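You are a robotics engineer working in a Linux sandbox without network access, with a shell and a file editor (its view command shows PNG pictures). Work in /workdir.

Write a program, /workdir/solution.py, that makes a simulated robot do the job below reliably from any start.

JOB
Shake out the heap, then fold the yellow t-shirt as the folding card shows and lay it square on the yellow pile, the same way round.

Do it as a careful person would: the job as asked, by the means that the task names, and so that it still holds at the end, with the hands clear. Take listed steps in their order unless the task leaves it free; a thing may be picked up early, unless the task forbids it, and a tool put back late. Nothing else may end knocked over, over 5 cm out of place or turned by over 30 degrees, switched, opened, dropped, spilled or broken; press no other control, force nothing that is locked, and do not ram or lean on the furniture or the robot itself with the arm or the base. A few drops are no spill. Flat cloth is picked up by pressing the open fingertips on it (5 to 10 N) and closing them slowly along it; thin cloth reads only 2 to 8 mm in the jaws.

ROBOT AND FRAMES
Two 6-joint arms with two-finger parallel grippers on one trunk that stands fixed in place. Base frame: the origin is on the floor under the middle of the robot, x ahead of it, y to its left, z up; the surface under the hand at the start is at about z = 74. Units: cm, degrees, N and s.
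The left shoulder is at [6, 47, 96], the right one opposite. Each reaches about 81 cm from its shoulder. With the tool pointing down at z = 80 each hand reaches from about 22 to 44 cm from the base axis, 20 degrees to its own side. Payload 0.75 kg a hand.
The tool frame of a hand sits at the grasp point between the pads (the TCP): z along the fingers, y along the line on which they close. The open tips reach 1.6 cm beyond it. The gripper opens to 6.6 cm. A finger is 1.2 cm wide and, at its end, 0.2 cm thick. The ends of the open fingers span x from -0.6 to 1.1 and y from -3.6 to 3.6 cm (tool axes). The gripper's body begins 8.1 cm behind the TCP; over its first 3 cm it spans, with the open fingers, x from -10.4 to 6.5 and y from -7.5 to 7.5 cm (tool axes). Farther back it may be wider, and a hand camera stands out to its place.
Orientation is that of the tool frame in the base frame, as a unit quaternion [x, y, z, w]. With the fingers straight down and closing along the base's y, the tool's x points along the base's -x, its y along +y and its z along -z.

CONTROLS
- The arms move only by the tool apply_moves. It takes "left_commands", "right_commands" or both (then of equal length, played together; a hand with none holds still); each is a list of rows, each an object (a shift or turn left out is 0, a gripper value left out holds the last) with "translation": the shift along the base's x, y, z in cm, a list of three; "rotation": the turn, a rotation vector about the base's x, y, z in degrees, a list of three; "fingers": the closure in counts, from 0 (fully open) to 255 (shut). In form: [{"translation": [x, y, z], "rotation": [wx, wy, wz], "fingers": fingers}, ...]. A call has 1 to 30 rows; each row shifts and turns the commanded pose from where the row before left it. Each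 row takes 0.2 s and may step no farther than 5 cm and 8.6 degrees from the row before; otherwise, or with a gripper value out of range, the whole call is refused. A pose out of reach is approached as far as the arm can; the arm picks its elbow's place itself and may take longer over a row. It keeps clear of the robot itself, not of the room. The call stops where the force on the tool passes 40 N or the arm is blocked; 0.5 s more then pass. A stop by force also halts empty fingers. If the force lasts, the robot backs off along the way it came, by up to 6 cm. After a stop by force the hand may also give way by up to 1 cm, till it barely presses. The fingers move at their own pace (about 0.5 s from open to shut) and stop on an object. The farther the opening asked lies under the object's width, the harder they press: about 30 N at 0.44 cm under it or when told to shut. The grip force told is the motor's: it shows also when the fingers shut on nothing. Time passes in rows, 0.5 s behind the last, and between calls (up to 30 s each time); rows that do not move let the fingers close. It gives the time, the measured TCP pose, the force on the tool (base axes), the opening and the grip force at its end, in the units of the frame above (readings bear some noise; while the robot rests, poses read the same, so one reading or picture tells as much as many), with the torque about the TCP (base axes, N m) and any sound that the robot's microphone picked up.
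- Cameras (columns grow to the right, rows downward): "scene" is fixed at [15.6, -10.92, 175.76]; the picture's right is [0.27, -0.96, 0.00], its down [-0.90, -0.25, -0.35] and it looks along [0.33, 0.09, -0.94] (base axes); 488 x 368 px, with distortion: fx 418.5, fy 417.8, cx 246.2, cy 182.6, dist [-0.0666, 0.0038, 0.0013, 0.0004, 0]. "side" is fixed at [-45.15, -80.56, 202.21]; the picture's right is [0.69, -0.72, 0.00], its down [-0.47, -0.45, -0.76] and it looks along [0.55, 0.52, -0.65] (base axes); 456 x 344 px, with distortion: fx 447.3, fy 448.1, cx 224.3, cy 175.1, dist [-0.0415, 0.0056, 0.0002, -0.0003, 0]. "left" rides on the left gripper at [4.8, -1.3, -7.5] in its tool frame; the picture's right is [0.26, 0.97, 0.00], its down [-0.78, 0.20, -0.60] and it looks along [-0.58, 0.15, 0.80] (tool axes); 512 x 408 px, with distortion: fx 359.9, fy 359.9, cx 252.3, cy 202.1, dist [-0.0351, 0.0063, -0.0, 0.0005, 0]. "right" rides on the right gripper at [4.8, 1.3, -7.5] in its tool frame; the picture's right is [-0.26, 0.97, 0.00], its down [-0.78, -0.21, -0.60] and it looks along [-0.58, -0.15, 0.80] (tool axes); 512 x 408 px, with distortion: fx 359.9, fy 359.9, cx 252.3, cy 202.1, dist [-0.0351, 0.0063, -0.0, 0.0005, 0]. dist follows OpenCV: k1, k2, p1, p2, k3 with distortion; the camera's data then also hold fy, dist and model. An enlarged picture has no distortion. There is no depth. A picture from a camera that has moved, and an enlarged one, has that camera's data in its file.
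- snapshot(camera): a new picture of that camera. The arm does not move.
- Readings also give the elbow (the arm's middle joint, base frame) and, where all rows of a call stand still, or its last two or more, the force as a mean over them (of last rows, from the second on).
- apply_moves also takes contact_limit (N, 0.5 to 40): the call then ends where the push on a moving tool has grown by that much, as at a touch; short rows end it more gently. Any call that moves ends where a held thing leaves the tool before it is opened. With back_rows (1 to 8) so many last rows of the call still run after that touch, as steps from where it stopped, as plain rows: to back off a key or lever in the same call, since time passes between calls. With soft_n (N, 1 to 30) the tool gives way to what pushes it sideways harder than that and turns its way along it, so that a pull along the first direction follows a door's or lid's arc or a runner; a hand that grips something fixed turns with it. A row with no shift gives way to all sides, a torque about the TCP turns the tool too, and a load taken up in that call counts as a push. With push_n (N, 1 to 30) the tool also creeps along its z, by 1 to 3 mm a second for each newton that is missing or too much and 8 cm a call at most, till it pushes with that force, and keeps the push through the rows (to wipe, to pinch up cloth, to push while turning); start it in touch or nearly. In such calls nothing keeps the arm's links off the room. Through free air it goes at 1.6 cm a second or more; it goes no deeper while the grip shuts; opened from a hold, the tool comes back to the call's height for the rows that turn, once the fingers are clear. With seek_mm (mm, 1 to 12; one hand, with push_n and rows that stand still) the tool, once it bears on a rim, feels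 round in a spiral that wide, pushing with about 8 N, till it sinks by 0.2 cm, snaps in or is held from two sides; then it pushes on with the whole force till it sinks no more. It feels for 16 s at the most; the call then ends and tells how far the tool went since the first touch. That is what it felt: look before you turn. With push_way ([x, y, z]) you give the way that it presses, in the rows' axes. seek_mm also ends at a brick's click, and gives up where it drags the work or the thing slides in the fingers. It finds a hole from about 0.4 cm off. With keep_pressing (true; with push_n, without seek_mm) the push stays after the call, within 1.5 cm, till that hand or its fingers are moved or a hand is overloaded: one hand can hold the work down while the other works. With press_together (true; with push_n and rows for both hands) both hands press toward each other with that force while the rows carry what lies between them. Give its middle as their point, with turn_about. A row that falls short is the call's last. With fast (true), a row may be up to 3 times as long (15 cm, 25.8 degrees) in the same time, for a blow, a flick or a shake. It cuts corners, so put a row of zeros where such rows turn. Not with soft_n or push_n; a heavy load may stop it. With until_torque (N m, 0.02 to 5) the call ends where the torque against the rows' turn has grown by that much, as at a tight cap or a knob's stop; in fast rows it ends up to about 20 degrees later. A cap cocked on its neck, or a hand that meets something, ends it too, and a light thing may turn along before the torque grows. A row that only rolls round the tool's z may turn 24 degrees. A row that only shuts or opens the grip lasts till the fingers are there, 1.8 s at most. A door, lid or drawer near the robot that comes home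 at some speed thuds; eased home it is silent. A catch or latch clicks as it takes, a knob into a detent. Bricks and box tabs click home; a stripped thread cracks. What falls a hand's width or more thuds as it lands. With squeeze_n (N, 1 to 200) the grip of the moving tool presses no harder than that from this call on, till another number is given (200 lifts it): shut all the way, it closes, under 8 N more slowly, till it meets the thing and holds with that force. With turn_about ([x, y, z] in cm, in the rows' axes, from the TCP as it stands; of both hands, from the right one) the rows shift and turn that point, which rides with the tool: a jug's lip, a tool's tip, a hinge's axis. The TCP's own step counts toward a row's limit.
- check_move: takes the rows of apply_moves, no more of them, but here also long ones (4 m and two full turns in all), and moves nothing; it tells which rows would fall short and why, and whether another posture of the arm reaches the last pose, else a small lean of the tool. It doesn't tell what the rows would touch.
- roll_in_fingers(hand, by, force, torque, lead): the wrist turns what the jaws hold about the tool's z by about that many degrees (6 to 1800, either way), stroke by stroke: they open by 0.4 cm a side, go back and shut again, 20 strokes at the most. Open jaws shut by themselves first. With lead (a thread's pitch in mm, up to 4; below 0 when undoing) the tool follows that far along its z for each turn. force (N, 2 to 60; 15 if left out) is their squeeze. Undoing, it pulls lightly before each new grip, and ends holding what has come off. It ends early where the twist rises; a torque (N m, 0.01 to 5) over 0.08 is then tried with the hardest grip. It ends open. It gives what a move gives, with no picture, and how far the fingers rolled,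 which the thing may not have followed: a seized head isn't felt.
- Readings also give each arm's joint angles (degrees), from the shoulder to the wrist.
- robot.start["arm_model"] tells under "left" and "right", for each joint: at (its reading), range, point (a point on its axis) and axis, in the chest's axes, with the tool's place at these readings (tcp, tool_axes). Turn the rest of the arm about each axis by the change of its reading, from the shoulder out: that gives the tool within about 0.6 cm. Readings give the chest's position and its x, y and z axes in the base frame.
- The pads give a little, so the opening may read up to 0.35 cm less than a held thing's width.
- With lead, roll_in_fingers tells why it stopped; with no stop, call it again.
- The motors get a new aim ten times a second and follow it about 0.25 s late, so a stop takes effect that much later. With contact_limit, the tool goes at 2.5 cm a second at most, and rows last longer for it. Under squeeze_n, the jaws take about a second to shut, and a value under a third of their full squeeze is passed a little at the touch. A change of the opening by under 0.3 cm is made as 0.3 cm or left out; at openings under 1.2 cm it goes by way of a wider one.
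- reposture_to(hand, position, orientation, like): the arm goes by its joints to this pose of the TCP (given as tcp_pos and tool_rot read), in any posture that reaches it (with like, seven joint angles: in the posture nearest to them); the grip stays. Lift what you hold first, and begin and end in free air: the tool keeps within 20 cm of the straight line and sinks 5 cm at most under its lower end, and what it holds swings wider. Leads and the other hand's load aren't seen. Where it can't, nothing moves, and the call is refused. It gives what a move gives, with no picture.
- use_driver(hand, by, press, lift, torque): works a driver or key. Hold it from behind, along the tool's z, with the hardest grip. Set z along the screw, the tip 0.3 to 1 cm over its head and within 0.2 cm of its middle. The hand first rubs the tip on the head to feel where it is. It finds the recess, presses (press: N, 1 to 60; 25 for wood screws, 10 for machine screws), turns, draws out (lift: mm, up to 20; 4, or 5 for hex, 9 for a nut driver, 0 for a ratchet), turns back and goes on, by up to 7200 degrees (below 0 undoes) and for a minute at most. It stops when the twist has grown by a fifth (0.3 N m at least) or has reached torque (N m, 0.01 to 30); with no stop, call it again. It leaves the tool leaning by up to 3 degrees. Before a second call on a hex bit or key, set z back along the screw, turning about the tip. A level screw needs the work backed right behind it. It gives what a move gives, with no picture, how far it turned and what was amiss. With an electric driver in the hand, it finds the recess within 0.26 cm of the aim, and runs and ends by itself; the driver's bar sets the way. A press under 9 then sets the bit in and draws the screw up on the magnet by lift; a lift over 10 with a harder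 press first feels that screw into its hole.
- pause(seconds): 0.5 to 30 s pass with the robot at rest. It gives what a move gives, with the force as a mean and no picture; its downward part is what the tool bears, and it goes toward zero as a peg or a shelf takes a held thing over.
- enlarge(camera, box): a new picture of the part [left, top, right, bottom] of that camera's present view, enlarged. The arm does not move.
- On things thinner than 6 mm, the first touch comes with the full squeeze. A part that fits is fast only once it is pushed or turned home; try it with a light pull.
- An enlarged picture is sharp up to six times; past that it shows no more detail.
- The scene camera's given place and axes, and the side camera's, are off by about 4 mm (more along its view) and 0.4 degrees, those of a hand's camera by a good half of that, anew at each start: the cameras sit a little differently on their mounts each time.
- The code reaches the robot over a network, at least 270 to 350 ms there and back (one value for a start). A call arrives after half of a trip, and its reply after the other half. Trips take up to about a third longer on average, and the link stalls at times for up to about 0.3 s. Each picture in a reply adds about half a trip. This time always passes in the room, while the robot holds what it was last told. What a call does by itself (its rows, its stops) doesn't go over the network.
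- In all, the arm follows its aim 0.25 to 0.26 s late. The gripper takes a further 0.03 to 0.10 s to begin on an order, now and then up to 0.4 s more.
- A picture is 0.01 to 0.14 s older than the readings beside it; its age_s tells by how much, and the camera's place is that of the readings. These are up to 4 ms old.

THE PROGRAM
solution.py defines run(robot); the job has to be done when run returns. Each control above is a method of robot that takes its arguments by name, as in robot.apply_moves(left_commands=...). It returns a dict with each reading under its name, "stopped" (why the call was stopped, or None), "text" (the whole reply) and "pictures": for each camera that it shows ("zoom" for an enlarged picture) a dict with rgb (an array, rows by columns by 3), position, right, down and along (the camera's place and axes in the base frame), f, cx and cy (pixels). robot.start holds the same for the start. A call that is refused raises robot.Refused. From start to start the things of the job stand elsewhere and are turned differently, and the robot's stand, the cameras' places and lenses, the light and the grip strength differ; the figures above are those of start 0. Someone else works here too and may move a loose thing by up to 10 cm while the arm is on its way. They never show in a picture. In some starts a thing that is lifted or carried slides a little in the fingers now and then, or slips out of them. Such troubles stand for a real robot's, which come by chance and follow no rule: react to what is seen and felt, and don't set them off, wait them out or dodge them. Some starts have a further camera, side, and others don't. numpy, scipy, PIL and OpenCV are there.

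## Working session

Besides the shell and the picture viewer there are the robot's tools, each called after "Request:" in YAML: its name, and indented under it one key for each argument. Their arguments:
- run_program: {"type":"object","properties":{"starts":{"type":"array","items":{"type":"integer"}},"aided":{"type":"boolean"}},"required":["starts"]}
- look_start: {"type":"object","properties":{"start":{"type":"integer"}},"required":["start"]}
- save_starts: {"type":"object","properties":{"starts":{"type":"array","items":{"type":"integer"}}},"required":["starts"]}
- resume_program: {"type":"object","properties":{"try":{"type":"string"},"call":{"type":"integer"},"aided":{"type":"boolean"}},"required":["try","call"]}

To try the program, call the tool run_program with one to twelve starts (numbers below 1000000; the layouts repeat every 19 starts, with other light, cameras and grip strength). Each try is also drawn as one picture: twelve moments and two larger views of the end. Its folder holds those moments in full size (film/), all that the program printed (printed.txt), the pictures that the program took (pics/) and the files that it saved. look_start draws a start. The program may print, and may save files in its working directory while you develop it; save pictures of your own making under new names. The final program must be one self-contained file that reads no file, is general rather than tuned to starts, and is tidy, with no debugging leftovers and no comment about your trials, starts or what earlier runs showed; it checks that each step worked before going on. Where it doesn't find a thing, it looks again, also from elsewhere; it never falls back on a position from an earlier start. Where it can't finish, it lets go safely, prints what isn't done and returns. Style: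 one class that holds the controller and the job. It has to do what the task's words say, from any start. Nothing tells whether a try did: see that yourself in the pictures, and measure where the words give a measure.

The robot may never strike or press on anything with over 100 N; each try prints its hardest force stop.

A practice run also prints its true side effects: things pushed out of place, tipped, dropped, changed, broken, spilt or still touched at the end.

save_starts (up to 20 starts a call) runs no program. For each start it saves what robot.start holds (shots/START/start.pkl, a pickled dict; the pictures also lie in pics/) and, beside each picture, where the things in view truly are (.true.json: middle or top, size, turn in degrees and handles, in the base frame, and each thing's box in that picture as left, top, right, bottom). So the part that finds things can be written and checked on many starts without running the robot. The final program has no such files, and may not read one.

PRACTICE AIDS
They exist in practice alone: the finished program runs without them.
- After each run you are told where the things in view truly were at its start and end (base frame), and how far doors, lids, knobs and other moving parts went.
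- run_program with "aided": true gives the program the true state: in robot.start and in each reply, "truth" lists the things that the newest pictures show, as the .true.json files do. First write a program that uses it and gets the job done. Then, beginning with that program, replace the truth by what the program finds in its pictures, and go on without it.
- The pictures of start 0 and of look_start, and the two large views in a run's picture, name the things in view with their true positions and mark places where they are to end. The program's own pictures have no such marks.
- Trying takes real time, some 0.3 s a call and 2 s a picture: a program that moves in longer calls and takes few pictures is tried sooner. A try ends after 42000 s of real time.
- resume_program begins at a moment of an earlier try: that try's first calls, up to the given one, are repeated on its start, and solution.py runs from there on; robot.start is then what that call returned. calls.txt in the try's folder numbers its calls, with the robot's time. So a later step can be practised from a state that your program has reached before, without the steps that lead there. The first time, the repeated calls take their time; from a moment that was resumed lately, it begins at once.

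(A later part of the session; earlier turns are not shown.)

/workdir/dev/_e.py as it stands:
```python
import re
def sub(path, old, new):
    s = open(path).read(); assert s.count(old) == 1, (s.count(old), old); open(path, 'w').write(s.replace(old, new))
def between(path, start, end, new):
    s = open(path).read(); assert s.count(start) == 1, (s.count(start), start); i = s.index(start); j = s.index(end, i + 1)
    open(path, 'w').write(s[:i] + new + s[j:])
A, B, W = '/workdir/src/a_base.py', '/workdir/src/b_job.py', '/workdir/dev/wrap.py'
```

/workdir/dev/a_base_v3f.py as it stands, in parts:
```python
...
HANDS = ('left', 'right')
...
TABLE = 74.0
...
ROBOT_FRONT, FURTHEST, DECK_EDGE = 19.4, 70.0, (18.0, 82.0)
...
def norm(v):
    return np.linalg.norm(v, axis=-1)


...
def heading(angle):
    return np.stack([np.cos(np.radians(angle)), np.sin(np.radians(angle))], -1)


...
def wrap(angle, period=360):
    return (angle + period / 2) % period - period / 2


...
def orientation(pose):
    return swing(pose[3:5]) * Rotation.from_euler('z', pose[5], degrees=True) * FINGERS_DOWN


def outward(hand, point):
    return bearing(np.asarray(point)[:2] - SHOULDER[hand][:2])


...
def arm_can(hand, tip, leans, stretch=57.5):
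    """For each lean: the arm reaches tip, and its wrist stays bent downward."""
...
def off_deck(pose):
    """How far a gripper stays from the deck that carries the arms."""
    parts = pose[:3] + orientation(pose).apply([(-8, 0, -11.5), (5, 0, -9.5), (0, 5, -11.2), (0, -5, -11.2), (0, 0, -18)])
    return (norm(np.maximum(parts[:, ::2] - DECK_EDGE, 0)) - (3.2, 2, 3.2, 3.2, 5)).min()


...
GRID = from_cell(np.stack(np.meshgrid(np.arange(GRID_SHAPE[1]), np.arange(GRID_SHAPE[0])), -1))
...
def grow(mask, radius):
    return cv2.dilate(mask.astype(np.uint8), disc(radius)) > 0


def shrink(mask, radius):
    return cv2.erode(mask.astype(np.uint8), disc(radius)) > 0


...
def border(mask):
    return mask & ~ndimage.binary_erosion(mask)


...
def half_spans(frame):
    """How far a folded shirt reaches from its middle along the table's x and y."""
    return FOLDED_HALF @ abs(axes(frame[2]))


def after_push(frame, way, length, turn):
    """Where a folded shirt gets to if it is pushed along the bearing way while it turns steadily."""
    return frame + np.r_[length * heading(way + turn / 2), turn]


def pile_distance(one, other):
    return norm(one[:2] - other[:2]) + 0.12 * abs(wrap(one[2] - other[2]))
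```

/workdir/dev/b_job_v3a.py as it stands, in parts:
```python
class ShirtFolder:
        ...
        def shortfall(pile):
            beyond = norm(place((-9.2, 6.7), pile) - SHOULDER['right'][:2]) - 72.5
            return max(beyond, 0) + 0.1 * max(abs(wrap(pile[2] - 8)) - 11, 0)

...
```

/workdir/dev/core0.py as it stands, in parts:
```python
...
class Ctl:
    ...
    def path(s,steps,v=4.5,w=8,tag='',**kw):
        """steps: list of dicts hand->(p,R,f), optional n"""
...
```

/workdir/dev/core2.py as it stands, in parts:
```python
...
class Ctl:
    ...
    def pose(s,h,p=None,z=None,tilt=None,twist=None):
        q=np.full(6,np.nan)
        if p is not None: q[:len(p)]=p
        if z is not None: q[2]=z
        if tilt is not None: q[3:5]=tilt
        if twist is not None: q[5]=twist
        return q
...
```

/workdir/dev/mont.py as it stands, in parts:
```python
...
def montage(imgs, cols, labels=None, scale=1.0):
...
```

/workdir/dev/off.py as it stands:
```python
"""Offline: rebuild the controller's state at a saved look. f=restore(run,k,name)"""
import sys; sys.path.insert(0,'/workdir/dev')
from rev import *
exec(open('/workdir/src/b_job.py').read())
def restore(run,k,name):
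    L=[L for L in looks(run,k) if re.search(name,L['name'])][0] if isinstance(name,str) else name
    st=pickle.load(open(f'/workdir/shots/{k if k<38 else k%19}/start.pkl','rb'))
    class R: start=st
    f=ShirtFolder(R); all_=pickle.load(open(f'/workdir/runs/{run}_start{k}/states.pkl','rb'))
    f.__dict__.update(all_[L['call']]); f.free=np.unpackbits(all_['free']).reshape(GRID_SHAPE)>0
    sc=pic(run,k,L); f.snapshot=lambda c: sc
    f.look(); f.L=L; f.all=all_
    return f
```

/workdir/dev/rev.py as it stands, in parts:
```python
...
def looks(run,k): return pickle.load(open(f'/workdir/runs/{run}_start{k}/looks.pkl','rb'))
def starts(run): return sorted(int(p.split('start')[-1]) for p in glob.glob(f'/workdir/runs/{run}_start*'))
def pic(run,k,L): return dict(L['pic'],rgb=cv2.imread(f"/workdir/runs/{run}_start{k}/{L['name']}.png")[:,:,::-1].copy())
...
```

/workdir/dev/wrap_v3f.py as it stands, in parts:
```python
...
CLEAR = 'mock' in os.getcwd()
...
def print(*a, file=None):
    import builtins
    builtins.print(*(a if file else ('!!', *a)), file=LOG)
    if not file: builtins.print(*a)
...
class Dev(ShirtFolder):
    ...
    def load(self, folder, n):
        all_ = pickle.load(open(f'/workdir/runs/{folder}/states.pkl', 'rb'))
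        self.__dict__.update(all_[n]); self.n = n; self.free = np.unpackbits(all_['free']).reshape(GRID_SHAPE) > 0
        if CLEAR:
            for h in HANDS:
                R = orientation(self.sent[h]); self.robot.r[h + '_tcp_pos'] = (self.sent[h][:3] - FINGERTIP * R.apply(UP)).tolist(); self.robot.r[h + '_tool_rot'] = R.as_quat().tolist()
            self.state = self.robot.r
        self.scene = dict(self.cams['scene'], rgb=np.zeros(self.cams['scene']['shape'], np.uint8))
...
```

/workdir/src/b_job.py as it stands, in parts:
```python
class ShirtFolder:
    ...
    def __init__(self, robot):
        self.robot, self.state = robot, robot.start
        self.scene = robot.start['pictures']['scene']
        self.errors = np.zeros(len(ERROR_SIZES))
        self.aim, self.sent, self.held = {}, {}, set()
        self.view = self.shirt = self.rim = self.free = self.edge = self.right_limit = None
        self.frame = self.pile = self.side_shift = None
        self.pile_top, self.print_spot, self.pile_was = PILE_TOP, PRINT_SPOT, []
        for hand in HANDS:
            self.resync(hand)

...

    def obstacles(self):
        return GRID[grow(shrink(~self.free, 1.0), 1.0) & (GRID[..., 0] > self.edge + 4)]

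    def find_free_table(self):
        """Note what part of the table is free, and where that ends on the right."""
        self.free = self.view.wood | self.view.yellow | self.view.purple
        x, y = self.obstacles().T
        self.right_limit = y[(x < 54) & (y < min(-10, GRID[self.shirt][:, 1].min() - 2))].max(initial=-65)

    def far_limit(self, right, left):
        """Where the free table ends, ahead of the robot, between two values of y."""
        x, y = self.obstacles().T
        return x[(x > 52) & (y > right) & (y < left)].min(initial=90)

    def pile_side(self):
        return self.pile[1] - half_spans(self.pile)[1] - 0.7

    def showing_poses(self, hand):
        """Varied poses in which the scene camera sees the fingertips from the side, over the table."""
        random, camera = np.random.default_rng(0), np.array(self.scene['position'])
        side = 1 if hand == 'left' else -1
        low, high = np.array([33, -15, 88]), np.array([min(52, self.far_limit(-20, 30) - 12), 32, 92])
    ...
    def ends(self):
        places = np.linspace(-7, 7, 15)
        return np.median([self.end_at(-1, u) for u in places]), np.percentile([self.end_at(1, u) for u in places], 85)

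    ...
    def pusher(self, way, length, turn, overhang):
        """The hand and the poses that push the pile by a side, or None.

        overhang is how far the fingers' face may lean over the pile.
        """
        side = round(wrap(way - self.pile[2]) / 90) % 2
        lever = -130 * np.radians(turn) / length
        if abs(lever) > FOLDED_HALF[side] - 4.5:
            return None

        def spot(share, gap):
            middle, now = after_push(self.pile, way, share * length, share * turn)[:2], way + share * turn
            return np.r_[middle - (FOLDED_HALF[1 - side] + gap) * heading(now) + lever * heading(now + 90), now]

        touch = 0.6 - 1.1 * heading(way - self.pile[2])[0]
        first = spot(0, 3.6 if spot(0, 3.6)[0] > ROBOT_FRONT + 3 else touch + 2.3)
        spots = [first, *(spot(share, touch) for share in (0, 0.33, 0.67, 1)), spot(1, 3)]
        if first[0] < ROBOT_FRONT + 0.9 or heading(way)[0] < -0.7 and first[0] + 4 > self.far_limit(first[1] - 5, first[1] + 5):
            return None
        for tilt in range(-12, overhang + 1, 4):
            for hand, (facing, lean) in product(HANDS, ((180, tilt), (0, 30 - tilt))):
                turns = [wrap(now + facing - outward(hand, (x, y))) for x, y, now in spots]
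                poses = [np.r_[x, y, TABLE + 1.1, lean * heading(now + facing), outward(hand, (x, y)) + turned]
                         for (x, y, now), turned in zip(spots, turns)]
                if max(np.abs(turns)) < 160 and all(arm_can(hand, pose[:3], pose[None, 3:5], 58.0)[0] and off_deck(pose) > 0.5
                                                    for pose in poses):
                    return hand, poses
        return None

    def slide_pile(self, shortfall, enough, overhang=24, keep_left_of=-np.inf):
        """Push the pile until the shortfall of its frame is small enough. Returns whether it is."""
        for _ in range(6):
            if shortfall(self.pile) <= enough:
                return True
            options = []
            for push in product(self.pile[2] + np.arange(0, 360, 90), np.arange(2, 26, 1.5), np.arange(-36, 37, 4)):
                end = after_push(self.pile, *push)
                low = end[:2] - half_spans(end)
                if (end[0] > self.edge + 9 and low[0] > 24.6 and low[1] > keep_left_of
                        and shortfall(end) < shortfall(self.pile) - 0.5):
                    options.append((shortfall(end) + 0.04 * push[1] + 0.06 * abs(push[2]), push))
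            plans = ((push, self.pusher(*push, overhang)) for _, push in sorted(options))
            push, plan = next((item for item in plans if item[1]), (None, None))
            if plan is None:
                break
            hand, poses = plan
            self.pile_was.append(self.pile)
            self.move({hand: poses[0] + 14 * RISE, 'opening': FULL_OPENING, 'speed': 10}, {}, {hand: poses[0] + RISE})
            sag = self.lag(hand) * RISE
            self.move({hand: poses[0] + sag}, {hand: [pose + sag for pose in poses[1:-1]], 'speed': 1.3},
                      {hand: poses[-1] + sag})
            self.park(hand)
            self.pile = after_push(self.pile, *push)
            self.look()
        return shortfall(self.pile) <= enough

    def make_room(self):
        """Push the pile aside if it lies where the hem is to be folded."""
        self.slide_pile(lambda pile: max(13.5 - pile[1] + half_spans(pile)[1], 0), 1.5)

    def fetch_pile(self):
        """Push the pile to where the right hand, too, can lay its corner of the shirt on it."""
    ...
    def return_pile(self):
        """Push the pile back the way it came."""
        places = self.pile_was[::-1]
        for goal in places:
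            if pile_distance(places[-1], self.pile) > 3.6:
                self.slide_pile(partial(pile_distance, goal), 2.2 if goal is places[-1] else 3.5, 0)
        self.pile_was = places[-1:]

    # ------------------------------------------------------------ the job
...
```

```bash
cd /workdir && cat tmp/e5.py; cat dev/mock2.py
```

```text
exec(open('/workdir/dev/_e.py').read())
between(B,"    def hem_grips(self, deeper):","    def fold_hem(self):",'''    def hem_grips(self, deeper):
        """Pinches that sweep up all layers of the hem, as near to the strip's two sides as the hands can get."""
        grips = dict.fromkeys(HANDS, [])
        for (hand, side), inset in product(zip(HANDS, (1, -1)), (2.1, 3.2, 4.3, 5.4)):
            u = self.side_at(side, -33, -28) - inset * side
            spot = place((u, self.end_at(-1, u) + 3.1 + deeper), self.frame)
            grips[hand] = grips[hand] or list(self.edge_grips(hand, spot, self.frame[2] + 180, 5 + deeper, 7, (-20, 60)))
        return grips

''')
sub(B,"hem = max(min(self.right_limit + 53, self.pile_side() - 4), self.right_limit + 49, min(self.pile_side() - 6, 6))",
      "hem = max(min(self.right_limit + 53, self.pile_side() - 4, 12), self.right_limit + 49.5, min(self.pile_side() - 6, 6))")
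sub(B,"        self.frame = np.array([max(self.edge + 12.3, np.clip(far - 22, 35.5, 38.5)), hem + HEM_CORNER[1], -90.0])\n",
      "        middle = np.clip(far - 22, 35.5, max(38.5, 32 + 0.6 * hem))\n        self.frame = np.array([max(self.edge + 12.3, middle), hem + HEM_CORNER[1], -90.0])\n")
sub(B,"""        self.return_pile()
        self.shake_out()
        self.lay_face_down()
        self.fold_far_side()
        self.make_room()
""","""        if self.pile_was and self.pile[1] < self.pile_was[0][1]:
            self.return_pile()
        self.shake_out()
        self.make_room()
        self.lay_face_down()
        self.fold_far_side()
""")
"""Dry run with drawn cloth: catches plain errors in the motion code."""
import sys,os,pickle,numpy as np,cv2
sys.path.insert(0,'/workdir/dev'); from mock import Mock; from geo import load_pic
k=int(sys.argv[1]); d=f'/workdir/tmp/mock/start{k}'; os.makedirs(d,exist_ok=True); os.chdir(d)
sys.path.insert(0,'/workdir'); import solution as S
class M(Mock):
    def __init__(s,k):
        super().__init__(k); s.base=load_pic(f'/workdir/runs/008_start{k}/pics/002_scene.png'); s.r['text']=''; s.r['stopped']=None
    def snapshot(s,camera): return {'pictures':{camera:s.base if camera=='scene' else s.start['pictures'][camera]},'stopped':None,'text':''}
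m=M(k)
def fill(poly):
    im=np.zeros(S.GRID_SHAPE,np.uint8); cv2.fillPoly(im,[S.to_cell(poly).round().astype(np.int32)],1); return im>0
look0=S.ShirtFolder.look; st={'far':0,'hem':0}
def look(f,*o):
    keep=f.pile; look0(f,*o); ph=f.phase; poly=None
    if keep is not None: f.pile=keep
    if ph=='hang_and_trail':
        r=f.where('right')[:2]; poly=r+np.array([(5,0),(8,30),(0,48),(-8,30),(-5,0)])
    elif ph=='hang_and_drape':
        l=f.where('left')[:2]; poly=l+(S.OUTLINE-(19,-28))@S.axes(312)
    elif ph in('spread_out','shake_out'): poly=S.place(S.OUTLINE,f.frame)
    elif ph=='turn_over': poly=S.place(np.maximum(S.OUTLINE,(-10.1,-99)),f.frame); f.view.purple[:]=False
    elif ph=='fold_far_side': poly=S.place(np.clip(S.OUTLINE,(-10.1,-99),(10.1,99)),f.frame)
    elif ph=='fold_hem':
        if f.held and f.aim['left'][2]>84: poly=S.place(np.clip(S.OUTLINE,(-10.1,-20),(10.1,99))-(0,-13-S.place((0,10.5),f.frame)[1]),f.frame)
        else: poly=S.place(np.clip(S.OUTLINE,(-10.1,-12),(10.1,99)),f.frame)
    elif ph in("clear_pile","make_room",'fetch_pile','return_pile','stack'): f.shirt,f.rim=st['shirt']
    if poly is not None: f.shirt=fill(poly); f.rim=S.GRID[S.border(f.shirt)]; st['shirt']=f.shirt,f.rim
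S.ShirtFolder.look=look
S.ShirtFolder.width=lambda f,h: max(f.state[h+'_gripper_width'],.6)
S.MOST_ATTEMPTS=2; S.run(m)
```

```bash
cd /workdir && cat > tmp/ps.py <<'E'
"""Offline: fetch and return the pile with noisy pushes, for each layout."""
import sys; sys.path.insert(0,'/workdir/dev')
from off import *
import time
by={}
for run in('040','041','042','043'):
    for k in starts(run):
        if os.path.exists(f'runs/{run}_start{k}/looks.pkl') and looks(run,k) and looks(run,k)[0]['name'].endswith('survey'): by[k%19]=(run,k)
rng=np.random.default_rng(1); N=int(sys.argv[1])
for lay in [int(a) for a in sys.argv[2:]] or sorted(by):
    run,k=by[lay]; LL=looks(run,k); f=restore(run,k,[L for L in LL if 'loose' in L['name']][0]); home=f.pile.copy()
    obs=f.obstacles(); f.obstacles=lambda: obs
    f.move=lambda *a,**k:None; f.park=lambda *a:None
    def look():
        d=f.pile-f.pile_was[-1]; n=norm(d[:2]); f.pile=f.pile+np.r_[rng.normal(0,.7,2),rng.normal(0,2.5+.2*n)-.15*d[2]]; cnt[0]+=1
    f.look=look; f.shirt=(abs(GRID-(40,1))<(10,12.5)).all(-1); out=[]; t=time.process_time()
    for i in range(N):
        f.pile=home.copy(); f.pile_was=[]; cnt=[0]
        f.make_room()
        try: f.fetch_pile(); ok=''
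        except RuntimeError: ok='X'
        n=cnt[0]; at_=f.pile.copy()
        f.return_pile()
        e=f.pile-home; out.append(f"{ok}{n}+{cnt[0]-n}:{norm(e[:2]):.1f}/{e[2]:.0f}"+(f' {np.round(at_).tolist()}' if norm(e[:2])>4.3 else ''))
    print(lay,np.round(home).tolist(),' '.join(out),f'cpu {(time.process_time()-t)/N:.1f}',flush=True)
E
timeout 550 python tmp/ps.py 8
```

```text
0 [40.0, 25.0, 4.0] 1+0:1.8/-2 1+0:3.0/-2 1+0:2.4/-2 1+0:1.8/-2 1+0:2.5/-5 1+0:1.6/-4 1+0:2.6/-3 1+0:2.3/-0 cpu 0.1
1 [47.0, 22.0, 10.0] X1+0:3.3/-1 2+1:3.3/2 X1+0:2.5/1 2+1:2.1/-5 2+2:0.7/-2 2+2:0.6/-3 2+1:3.2/1 3+3:0.9/-10 cpu 0.2
2 [51.0, 28.0, 18.0] 1+1:0.7/4 1+1:1.9/-5 1+1:0.1/-9 1+1:1.9/-16 2+1:1.1/-2 1+1:0.9/-9 1+1:1.6/-3 1+1:0.6/-7 cpu 0.1
3 [41.0, 22.0, 5.0] 2+2:1.4/-6 3+1:2.9/-0 3+2:0.4/-6 2+0:3.2/-3 2+0:1.8/2 2+1:2.7/-1 2+1:2.7/-6 2+1:2.4/2 cpu 0.2
4 [38.0, 36.0, 5.0] 1+1:0.9/-15 1+2:0.6/-5 2+2:1.0/-19 1+1:0.8/-7 1+1:1.0/-1 1+1:0.9/-12 1+2:0.2/-3 1+1:0.6/-4 cpu 0.1
5 [46.0, 43.0, 1.0] 3+2:0.8/-8 4+4:1.6/-10 2+3:0.1/-18 2+2:1.9/-3 2+2:0.7/7 2+2:1.1/3 3+2:1.6/-3 2+4:0.2/-10 cpu 0.4
6 [43.0, 25.0, 3.0] 1+1:0.3/2 1+1:0.9/-4 1+1:1.2/-0 3+1:1.2/-4 1+1:1.2/-3 1+1:1.1/1 1+1:0.8/-0 3+1:0.1/-0 cpu 0.1
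7 [53.0, 40.0, -10.0] 3+3:1.3/-2 3+4:2.0/-2 2+3:3.2/8 2+3:1.4/4 3+3:0.2/1 3+4:1.4/-3 3+5:0.1/12 2+2:1.4/1 cpu 0.4
8 [44.0, 31.0, 13.0] X1+1:0.8/6 2+4:0.9/-5 2+2:1.0/-3 X1+5:1.4/4 X1+1:1.1/-2 X1+1:0.5/-7 X1+1:1.7/-5 2+3:0.5/-7 cpu 0.2
9 [51.0, 19.0, 8.0] X1+4:0.9/-4 3+3:1.2/-4 2+2:0.6/1 X1+1:1.4/3 X1+1:1.5/-1 X2+2:0.6/4 2+4:1.2/-4 X1+2:1.4/-3 cpu 0.2
10 [46.0, 31.0, 25.0] 2+2:0.7/2 2+2:0.4/-2 X2+1:1.9/0 X1+1:0.8/-1 2+2:1.8/2 X1+1:1.0/-9 X2+2:0.2/-5 X1+1:0.9/-4 cpu 0.2
11 [45.0, 21.0, 8.0] X1+1:0.7/2 X1+1:1.0/-1 X1+2:0.7/-1 X1+1:0.6/-4 3+3:1.7/-1 5+5:1.2/6 X1+1:0.4/-6 X1+1:1.8/3 cpu 0.2
12 [39.0, 39.0, 0.0] 1+1:1.2/-7 1+1:1.4/2 1+1:0.6/-0 1+1:1.3/1 1+1:0.3/10 1+1:0.4/-0 1+1:0.6/-1 1+2:0.5/-9 cpu 0.1
14 [48.0, 21.0, 6.0] 2+2:2.1/-5 X2+2:2.0/-1 2+3:1.4/-5 2+2:1.4/4 3+2:1.1/-4 2+2:1.2/-2 2+2:0.9/-2 X2+2:0.6/-3 cpu 0.2
15 [39.0, 28.0, 6.0] 2+0:2.1/-6 2+0:2.7/-7 2+0:2.5/-8 3+1:2.2/-3 3+2:1.0/-1 2+2:1.7/-3 2+0:2.7/-4 1+0:2.1/-4 cpu 0.1
16 [44.0, 32.0, 6.0] 2+2:1.2/-5 2+3:1.7/0 2+2:1.0/6 3+2:0.9/-1 2+2:1.8/-3 2+2:0.7/4 3+2:0.6/-2 2+2:1.2/3 cpu 0.2
17 [38.0, 35.0, -10.0] 1+3:1.2/-5 1+1:0.8/1 1+1:1.5/-4 1+1:0.5/11 1+2:1.0/3 1+2:3.0/10 1+1:4.8/10 [36.0, 24.0, -8.0] 1+1:0.4/5 cpu 0.1
18 [48.0, 33.0, -24.0] X1+1:0.9/1 3+2:1.7/2 3+5:1.4/-4 3+4:1.5/-1 X1+1:1.5/-3 3+4:0.3/-1 2+2:1.3/3 4+3:1.3/-5 cpu 0.3
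```

```bash
cd /workdir && cat > tmp/py.py <<'E'
import sys; sys.path.insert(0,'/workdir/dev')
from off import *
for run in('041','042','043'):
    for k in starts(run):
        LL=looks(run,k)
        for a,b in zip(LL,LL[1:]):
            if a['name'].endswith('fold_hem') and re.search('fetch|stack',b['name']):
                r=a['rim']; print(run,k,k%19,'packet x',r[:,0].min().round(1),r[:,0].max().round(1),'y',r[:,1].min().round(1),r[:,1].max().round(1),'pile',np.round(a['pile'],1),'low y',round(a['pile'][1]-half_spans(a['pile'])[1],1))
E
python tmp/py.py
```

```text
041 21 2 packet x 32.8 54.8 y -16.8 11.0 pile [51.9 27.4 13.5] low y 14.7
041 23 4 packet x 25.4 47.0 y -15.8 14.2 pile [37.3 36.4  1.5] low y 26.0
041 26 7 packet x 28.8 52.0 y -15.4 11.6 pile [ 52.6  40.  -13. ] low y 27.5
041 29 10 packet x 28.6 49.8 y -14.8 9.8 pile [46.5 30.8 22. ] low y 16.9
041 30 11 packet x 29.6 49.8 y -14.6 11.8 pile [43.4 25.1  6.5] low y 13.7
041 33 14 packet x 27.0 47.6 y -17.6 9.4 pile [45.3 24.9  4. ] low y 14.0
041 34 15 packet x 27.2 49.2 y -14.0 11.2 pile [38.9 28.   2.5] low y 17.4
041 37 18 packet x 28.6 48.6 y -16.0 10.0 pile [ 47.4  32.4 -25.5] low y 18.1
042 41 3 packet x 30.0 50.8 y -17.2 8.0 pile [40.7 24.9  8. ] low y 13.2
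042 46 8 packet x 29.6 50.2 y -14.6 10.4 pile [43.6 31.2 13.5] low y 18.5
042 47 9 packet x 30.2 50.2 y -15.2 10.6 pile [48.2 25.9 10. ] low y 13.8
042 49 11 packet x 29.8 51.0 y -16.6 9.0 pile [42.8 24.9 11.5] low y 12.6
042 50 12 packet x 29.6 50.4 y -16.8 8.2 pile [39.  39.   0.5] low y 28.8
042 55 17 packet x 29.0 49.6 y -15.0 9.0 pile [ 38.4  34.7 -10.5] low y 22.6
042 56 18 packet x 31.4 52.6 y -17.4 8.6 pile [ 47.9  33.  -23.5] low y 18.9
043 57 0 packet x 29.4 49.8 y -15.4 9.0 pile [40.2 24.7  4. ] low y 13.8
043 58 1 packet x 31.0 51.4 y -16.2 8.6 pile [45.6 25.9 12.5] low y 13.4
043 62 5 packet x 29.6 51.2 y -17.0 8.6 pile [46.3 42.6  1. ] low y 32.3
043 63 6 packet x 30.0 50.4 y -15.4 10.0 pile [43.3 25.4  3. ] low y 14.7
043 64 7 packet x 29.8 51.4 y -15.8 8.6 pile [ 52.   39.3 -10.5] low y 27.2
043 67 10 packet x 28.6 51.4 y -16.6 9.2 pile [46.3 31.  24.5] low y 16.7
043 72 15 packet x 30.0 51.6 y -16.4 9.2 pile [39.2 27.9  6. ] low y 16.6
```

```bash
cd /workdir && sed -i 's/        f.make_room()/        f.make_room(); ym=rng.uniform(8.5,12); f.shirt=(abs(GRID-(40,ym-12.5))<(10,12.5)).all(-1)/; s/except RuntimeError: ok=.X./except RuntimeError: ok=f"X{np.round(f.pile).tolist()},{ym:.1f} "/' tmp/ps.py && timeout 550 python tmp/ps.py 30 | python -c "
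import sys,re
for l in sys.stdin:
    print(l.split()[0], re.findall(r'X\[.*?\],[\d.]+',l), re.findall(r'[\d.]+/-?\d+ \[.*?\]',l), 'maxturn',max(abs(int(x)) for x in re.findall(r'/(-?\d+)',l)))"
```

```text
0 [] [] maxturn 8
1 [] [] maxturn 8
2 ['X[36.0, 27.0, 12.0],11.5', 'X[38.0, 26.0, 24.0],9.3'] [] maxturn 24
3 [] [] maxturn 16
4 [] [] maxturn 15
5 [] [] maxturn 11
6 [] [] maxturn 7
7 [] [] maxturn 16
8 ['X[46.0, 21.0, 7.0],10.7'] [] maxturn 18
9 ['X[40.0, 27.0, 0.0],11.8', 'X[39.0, 28.0, -1.0],10.2'] [] maxturn 13
10 ['X[48.0, 23.0, 14.0],11.8', 'X[48.0, 22.0, 13.0],11.9', 'X[48.0, 21.0, 10.0],10.8', 'X[48.0, 23.0, 14.0],11.4', 'X[48.0, 21.0, 9.0],10.6', 'X[49.0, 23.0, 7.0],11.5', 'X[49.0, 19.0, 7.0],8.8', 'X[48.0, 21.0, 10.0],9.8'] ['4.7/-29 [40.0, 23.0, -3.0]'] maxturn 38
11 ['X[46.0, 22.0, 7.0],10.5', 'X[44.0, 23.0, 7.0],10.6', 'X[45.0, 22.0, 3.0],11.4', 'X[46.0, 21.0, 11.0],10.1', 'X[46.0, 23.0, 8.0],11.2', 'X[46.0, 24.0, 12.0],10.4'] [] maxturn 18
12 [] [] maxturn 16
14 ['X[42.0, 24.0, 9.0],11.0', 'X[40.0, 26.0, 0.0],10.5'] [] maxturn 11
15 [] [] maxturn 11
16 [] [] maxturn 15
17 [] [] maxturn 27
18 [] ['5.5/7 [39.0, 23.0, -8.0]'] maxturn 14
```

```bash
cd /workdir && python - <<'E'
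exec(open('/workdir/dev/_e.py').read())
between(B,'''        """Push the pile until the shortfall''','''            plans = ((push''','''        """Push the pile until the shortfall of its frame is small enough. Returns whether it is."""
        def room(pile):
            return pile[:2] - (max(self.edge + 9, 37), keep_left_of + half_spans(pile)[1])

        for _ in range(6):
            if shortfall(self.pile) <= enough:
                return True
            options, least_room = [], np.minimum(room(self.pile) - 0.6, 0)
            for push in product(self.pile[2] + np.arange(0, 360, 90), np.arange(2, 19, 1.5), np.arange(-36, 37, 4)):
                end = after_push(self.pile, *push)
                if (room(end) > least_room).all() and shortfall(end) < shortfall(self.pile) - 0.5:
                    options.append((shortfall(end) + 0.04 * push[1] + 0.06 * abs(push[2]), push))
''')
sub(B,'''3.5, 0)
        self.pile_was = places[-1:]''','''3.5, 0)
        for goal in places[-1:]:
            self.slide_pile(partial(pile_distance, goal), 4.6, 12)
        self.pile_was = places[-1:]''')
E
timeout 550 python tmp/ps.py 30 | python -c "
import sys,re
for l in sys.stdin:
    print(l.split()[0], re.findall(r'X\[.*?\],[\d.]+',l), re.findall(r'[\d.]+/-?\d+ \[.*?\]',l), 'maxturn',max(abs(int(x)) for x in re.findall(r'/(-?\d+)',l)),'pushes',round(sum(int(a)+int(b) for a,b in re.findall(r'(\d)\+(\d+):',l))/30,1))"
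```

```text
0 [] [] maxturn 8 pushes 1.6
1 [] [] maxturn 11 pushes 4.4
2 [] [] maxturn 25 pushes 3.8
3 ['X[37.0, 25.0, 16.0],10.8'] [] maxturn 14 pushes 2.8
4 [] [] maxturn 15 pushes 2.3
5 [] [] maxturn 18 pushes 5.1
6 [] [] maxturn 7 pushes 2.9
7 [] [] maxturn 21 pushes 4.9
8 [] [] maxturn 20 pushes 4.2
9 [] [] maxturn 15 pushes 6.1
10 [] ['5.0/-29 [41.0, 22.0, 1.0]'] maxturn 39 pushes 4.8
11 ['X[45.0, 22.0, 1.0],9.5', 'X[45.0, 23.0, 3.0],10.9', 'X[45.0, 22.0, 12.0],10.0', 'X[45.0, 23.0, 3.0],10.3', 'X[45.0, 22.0, 4.0],11.7', 'X[45.0, 23.0, 4.0],10.3', 'X[44.0, 24.0, 1.0],11.7'] [] maxturn 12 pushes 2.6
12 [] [] maxturn 21 pushes 2.3
14 ['X[41.0, 24.0, 15.0],10.5'] [] maxturn 11 pushes 5.7
15 [] [] maxturn 9 pushes 2.4
16 [] [] maxturn 19 pushes 4.0
17 [] [] maxturn 10 pushes 2.1
18 [] [] maxturn 15 pushes 5.0
```

```bash
cd /workdir && cat > tmp/x.py <<'E'
import sys; sys.path.insert(0,'/workdir/dev')
from off import *
ims=[];lab=[]
for run,k in(('043',68),('042',49),('041',30)):
    LL=looks(run,k); f=restore(run,k,LL[0]); o=f.view.rgb[:,:,::-1].copy()
    ob=grow(shrink(~f.free,1),1); o[border(ob)]=(0,0,255); ims.append(o[50:370,60:420]); lab.append(str(k))
    print(k,f.pile,[round(f.far_limit(y-5,y+5),1) for y in range(10,36,4)])
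ims.append(cv2.imread('shots/11/pics/'+[n for n in os.listdir('shots/11/pics') if n.endswith('side.png')][0])); lab.append('side')
cv2.imwrite('tmp/a.png',montage(ims,4,lab,1))
E
python tmp/x.py
```

```text
Traceback (most recent call last):
  File "/workdir/tmp/x.py", line 7, in <module>
    print(k,f.pile,[round(f.far_limit(y-5,y+5),1) for y in range(10,36,4)])
                          ~~~~~~~~~~~^^^^^^^^^
  File "<string>", line 237, in far_limit
  File "<string>", line 227, in obstacles
TypeError: unsupported operand type(s) for +: 'NoneType' and 'int'
```

```bash
cd /workdir && sed -i 's/f=restore(run,k,LL\[0\])/f=restore(run,k,LL[1])/' tmp/x.py && python tmp/x.py
```

```text
68 [44.8561705  21.38546868  8.5       ] [np.float64(66.0), np.float64(64.4), np.float64(63.0), np.float64(62.8), np.float64(62.8), np.float64(63.4), np.float64(68.8)]
49 [44.09215912 21.89430938  9.        ] [np.float64(65.8), np.float64(64.4), np.float64(62.8), np.float64(62.0), np.float64(62.0), np.float64(62.2), np.float64(68.2)]
30 [44.48839334 20.2243231   8.        ] [np.float64(65.2), np.float64(63.8), np.float64(62.2), np.float64(62.2), np.float64(62.2), np.float64(64.0), np.float64(52.2)]
```

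View /workdir/tmp/a.png

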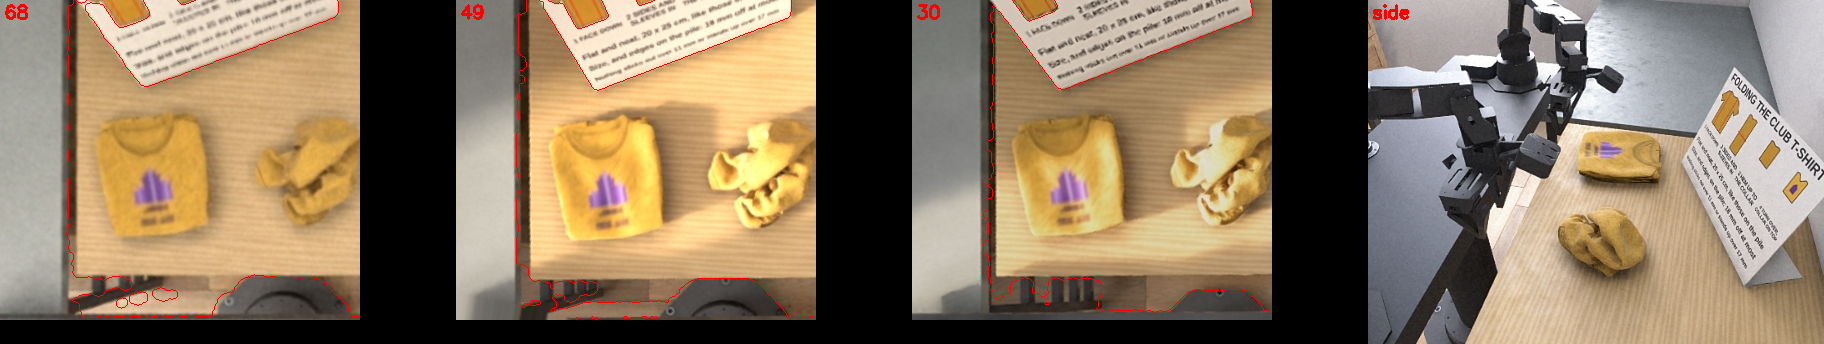

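```bash
cd /workdir && python - <<'E'
exec(open('/workdir/dev/_e.py').read())
between(B,'''        touch = 0.6 - 1.1''','''    def slide_pile''','''        touch = 0.6 - 1.1 * heading(way - self.pile[2])[0]
        for gap, tilt, hand in product((3.6, touch + 2.2, 2.6), range(-12, overhang + 1, 4), HANDS):
            spots = [spot(0, gap), *(spot(share, touch) for share in (0, 0.33, 0.67, 1)), spot(1, 3)]
            for facing, lean in ((180, tilt), (0, 30 - tilt)):
                turns = [wrap(now + facing - outward(hand, (x, y))) for x, y, now in spots]
                poses = [np.r_[x, y, TABLE + 1.1, lean * heading(now + facing), outward(hand, (x, y)) + turned]
                         for (x, y, now), turned in zip(spots, turns)]
                if (max(np.abs(turns)) < 160 and poses[0][0] > ROBOT_FRONT + 0.9
                        and all(arm_can(hand, pose[:3], pose[None, 3:5], 58.0)[0] and off_deck(pose) > 0.5 for pose in poses)
                        and (heading(way)[0] > -0.7 or self.off_card(poses[0]))):
                    return hand, poses
        return None

''')
between(B,'''    def obstacles(self):''','''    def pile_side''','''    def find_free_table(self):
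        """Note what part of the table is free, and where that ends on the right."""
        self.free = self.view.wood | self.view.yellow | self.view.purple
        self.obstacles = GRID[grow(shrink(~self.free, 1.0), 1.0) & (GRID[..., 0] > self.edge + 4)]
        x, y = self.obstacles.T
        self.right_limit = y[(x < 54) & (y < min(-10, GRID[self.shirt][:, 1].min() - 2))].max(initial=-65)

    def far_limit(self, right, left):
        """Where the free table ends, ahead of the robot, between two values of y."""
        x, y = self.obstacles.T
        return x[(x > 52) & (y > right) & (y < left)].min(initial=90)

    def off_card(self, pose):
        """Whether a gripper stays clear of the card, which leans back from where the free table ends."""
        parts = pose[:3] + orientation(pose).apply([(0, 0, 0), (-11, 0, -11.5)])
        return all(x + 1.5 - 0.25 * (z - TABLE) < self.far_limit(y - 4, y + 4) for x, y, z in parts)

''')
sub(B,"self.view = self.shirt = self.rim = self.free = self.edge = self.right_limit = None","self.view = self.shirt = self.rim = None\n        self.free = self.obstacles = self.edge = self.right_limit = None")
sub('/workdir/dev/off.py',"    sc=pic(run,k,L)","    if f.edge: f.obstacles=GRID[grow(shrink(~f.free,1.0),1.0)&(GRID[...,0]>f.edge+4)]\n    sc=pic(run,k,L)")
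sub(W,"        if CLEAR:\n            for h in HANDS:\n                R =","        self.obstacles = GRID[grow(shrink(~self.free, 1.0), 1.0) & (GRID[..., 0] > self.edge + 4)]\n        if CLEAR:\n            for h in HANDS:\n                R =")
E
sed -i '/obs=f.obstacles/d' tmp/ps.py
timeout 570 python tmp/ps.py 30 1 2 7 8 9 10 11 14 16 18 | python -c "
import sys,re
for l in sys.stdin:
    print(l.split()[0], re.findall(r'X\[.*?\],[\d.]+',l), re.findall(r'[\d.]+/-?\d+ \[.*?\]',l), 'maxturn',max(abs(int(x)) for x in re.findall(r'/(-?\d+)',l)),'pushes',round(sum(int(a)+int(b) for a,b in re.findall(r'(\d)\+(\d+):',l))/30,1),l.split()[-1])"
```

```text
1 [] [] maxturn 16 pushes 4.8 0.2
2 [] [] maxturn 25 pushes 4.0 0.2
7 [] [] maxturn 16 pushes 5.5 0.4
8 [] [] maxturn 18 pushes 3.6 0.2
9 [] [] maxturn 13 pushes 6.1 0.3
10 [] ['5.1/-20 [40.0, 21.0, -7.0]'] maxturn 36 pushes 4.7 0.5
11 ['X[37.0, 25.0, 14.0],11.3'] [] maxturn 16 pushes 4.1 0.3
14 [] [] maxturn 12 pushes 5.6 0.2
16 [] [] maxturn 12 pushes 4.2 0.2
18 [] [] maxturn 16 pushes 4.5 0.4
```

```bash
cd /workdir && python - <<'E'
exec(open('/workdir/dev/_e.py').read())
sub(A,"    return norm(one[:2] - other[:2]) + 0.12 * abs(wrap(one[2] - other[2]))","    return np.hypot(norm(one[:2] - other[:2]), wrap(one[2] - other[2]) / 6)")
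sub(B,"shortfall(end) + 0.04 * push[1] + 0.06 * abs(push[2])","shortfall(end) + 0.04 * push[1] + 0.045 * abs(push[2])")
sub(B,"2.2 if goal is places[-1] else 3.5, 0)","2.2 if goal is places[-1] else 2.8, 0)")
sub(B,"> 3.6:\n","> 3.2:\n")
sub(B,"4.6, 12)","4.2, 12)")
E
timeout 570 python tmp/ps.py 40 | python -c "
import sys,re
for l in sys.stdin:
    print(l.split()[0], re.findall(r'X\[.*?\],[\d.]+',l), re.findall(r'[\d.]+/-?\d+ \[.*?\]',l), 'maxturn',sorted(abs(int(x)) for x in re.findall(r'/(-?\d+)',l))[-3:],'pushes',round(sum(int(a)+int(b) for a,b in re.findall(r'(\d)\+(\d+):',l))/40,1),l.split()[-1])"
```

```text
0 [] [] maxturn [8, 8, 8] pushes 1.7 0.1
1 [] [] maxturn [9, 11, 11] pushes 4.4 0.2
2 [] [] maxturn [12, 15, 16] pushes 3.8 0.2
3 [] [] maxturn [13, 13, 17] pushes 2.5 0.1
4 [] [] maxturn [9, 11, 11] pushes 2.2 0.1
5 [] [] maxturn [12, 13, 13] pushes 4.7 0.3
6 [] [] maxturn [8, 8, 9] pushes 2.8 0.1
7 [] [] maxturn [14, 14, 14] pushes 5.3 0.4
8 [] [] maxturn [11, 11, 13] pushes 3.9 0.2
9 ['X[40.0, 23.0, 18.0],11.0', 'X[42.0, 23.0, 11.0],9.8'] [] maxturn [6, 6, 7] pushes 5.9 0.3
10 [] [] maxturn [25, 27, 36] pushes 5.2 0.5
11 ['X[46.0, 22.0, 2.0],9.4'] [] maxturn [13, 14, 15] pushes 4.4 0.4
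12 [] [] maxturn [9, 13, 15] pushes 2.2 0.1
14 ['X[40.0, 24.0, 13.0],10.6'] [] maxturn [12, 13, 13] pushes 5.3 0.2
15 [] [] maxturn [8, 9, 11] pushes 2.1 0.1
16 [] [] maxturn [10, 10, 11] pushes 3.9 0.2
17 [] [] maxturn [12, 12, 14] pushes 2.0 0.1
18 [] [] maxturn [10, 10, 15] pushes 4.9 0.3
```

```bash
cd /workdir && python tmp/l3.py 041,042,043 | cut -c1-120
```

```text
41 19 BAD4   -4 0.3 [-0.10000000149011612, -0.20000000298023224, -0.4000000059604645, -0.20000000298023224, -0.200000002
41 21 ok2    0 0.1 [-0.0, -0.10000000149011612, -0.20000000298023224, -0.30000001192092896, -0.6000000238418579, -1.1000
41 23 ok2    1 0.2 [-0.10000000149011612, -0.30000001192092896, -0.6000000238418579, -0.4000000059604645, -0.40000000596
41 24 BAD1   6 0.1 [0.10000000149011612, -0.10000000149011612, -0.20000000298023224, -0.30000001192092896, -0.5, -0.6999
41 24 BAD5   -3 0.3 [-0.10000000149011612, -0.10000000149011612, -0.10000000149011612, 0.10000000149011612, 0.3000000119
41 25 BAD1   1 0.2 [0.10000000149011612, -0.10000000149011612, -0.4000000059604645, -0.6000000238418579, -0.800000011920
41 26 ok2    -3 0.3 [0.30000001192092896, 0.4000000059604645, 0.30000001192092896, -0.0, -0.6000000238418579, -0.8999999
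41 29 ok2    -1 0.2 [-0.10000000149011612, -0.20000000298023224, -0.5, -0.699999988079071, -0.6000000238418579, -0.60000
41 30 ok1    -3 0.2 [0.0, 0.10000000149011612, -0.20000000298023224, -0.30000001192092896, -0.30000001192092896, -0.4000
41 31 BAD5   0 1.0 [0.4000000059604645, 0.10000000149011612, -0.0, -0.0, -0.30000001192092896, -1.600000023841858, -2.79
41 33 ok2    -2 0.2 [-0.10000000149011612, -0.30000001192092896, -0.6000000238418579, -0.6000000238418579, -0.8999999761
41 34 ok2    1 0.2 [0.0, -0.20000000298023224, -0.30000001192092896, -0.4000000059604645, -0.5, -0.800000011920929, -0.8
41 37 ok4    3 0.2 [-0.10000000149011612, -0.20000000298023224, -0.4000000059604645, -0.5, -0.6000000238418579, -0.69999
42 41 ok2    1 0.2 [0.0, -0.20000000298023224, -0.30000001192092896, -0.5, -0.6000000238418579, -0.699999988079071, -0.4
42 42 ok2    0 0.2 [-0.10000000149011612, -0.10000000149011612, -0.20000000298023224, -0.20000000298023224, -0.400000005
42 43 ok2    2 0.2 [-0.0, -0.10000000149011612, -0.20000000298023224, -0.5, -0.6000000238418579, -0.800000011920929, -0.
42 46 ok2    4 0.1 [0.10000000149011612, 0.0, -0.6000000238418579, -1.0, -1.899999976158142, -2.9000000953674316, -3.599
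42 47 ok4    -4 0.2 [-0.10000000149011612, -0.20000000298023224, -0.30000001192092896, -0.20000000298023224, -0.30000001
42 49 ok2    0 0.1 [0.10000000149011612, -0.10000000149011612, -0.4000000059604645, -0.6000000238418579, -0.800000011920
42 50 ok2    7 0.1 [0.0, -0.20000000298023224, -0.30000001192092896, -0.4000000059604645, -0.5, -0.699999988079071, -0.6
42 54 BAD2   -3 0.2 [-0.10000000149011612, -0.4000000059604645, -0.800000011920929, -1.100000023841858, -1.2999999523162
42 55 ok4    1 0.3 [-0.20000000298023224, -0.30000001192092896, -0.20000000298023224, -0.20000000298023224, -0.300000011
42 56 ok2    2 0.6 [-0.10000000149011612, 0.6000000238418579, 0.699999988079071, 0.699999988079071, 0.800000011920929, 0
43 57 ok2    2 0.2 [-0.20000000298023224, -0.10000000149011612, -0.30000001192092896, -0.30000001192092896, -0.400000005
43 58 ok2    -7 0.2 [0.0, -0.30000001192092896, -0.30000001192092896, -0.20000000298023224, -0.30000001192092896, -0.300
43 62 ok2    2 0.2 [0.10000000149011612, -0.20000000298023224, -0.699999988079071, -0.800000011920929, -1.10000002384185
43 63 ok2    -4 0.2 [0.20000000298023224, 0.10000000149011612, -0.20000000298023224, -1.7000000476837158, -2.90000009536
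43 64 ok2    -6 0.1 [0.10000000149011612, -0.10000000149011612, -0.10000000149011612, -0.4000000059604645, -0.8000000119
43 67 BAD2   1 0.2 [-0.0, -0.699999988079071, -2.0, -3.0999999046325684, -4.300000190734863, -5.599999904632568, -6.9000
43 67 ok2    1 0.2 [-0.20000000298023224, -0.20000000298023224, -0.30000001192092896, -0.4000000059604645, -0.6000000238
43 68 BAD2   -3 0.3 [-0.6000000238418579, -2.200000047683716, -3.5999999046325684, -4.699999809265137, -5.90000009536743
43 71 BAD2   -1 0.2 [0.10000000149011612, -0.10000000149011612, -0.699999988079071, -0.800000011920929, -1.2000000476837
43 71 BAD2   4 0.4 [-0.4000000059604645, -0.6000000238418579, -0.8999999761581421, -0.800000011920929, -0.89999997615814
43 72 ok2    -2 0.2 [-0.10000000149011612, -0.30000001192092896, -0.5, -0.6000000238418579, -0.699999988079071, -0.69999
```

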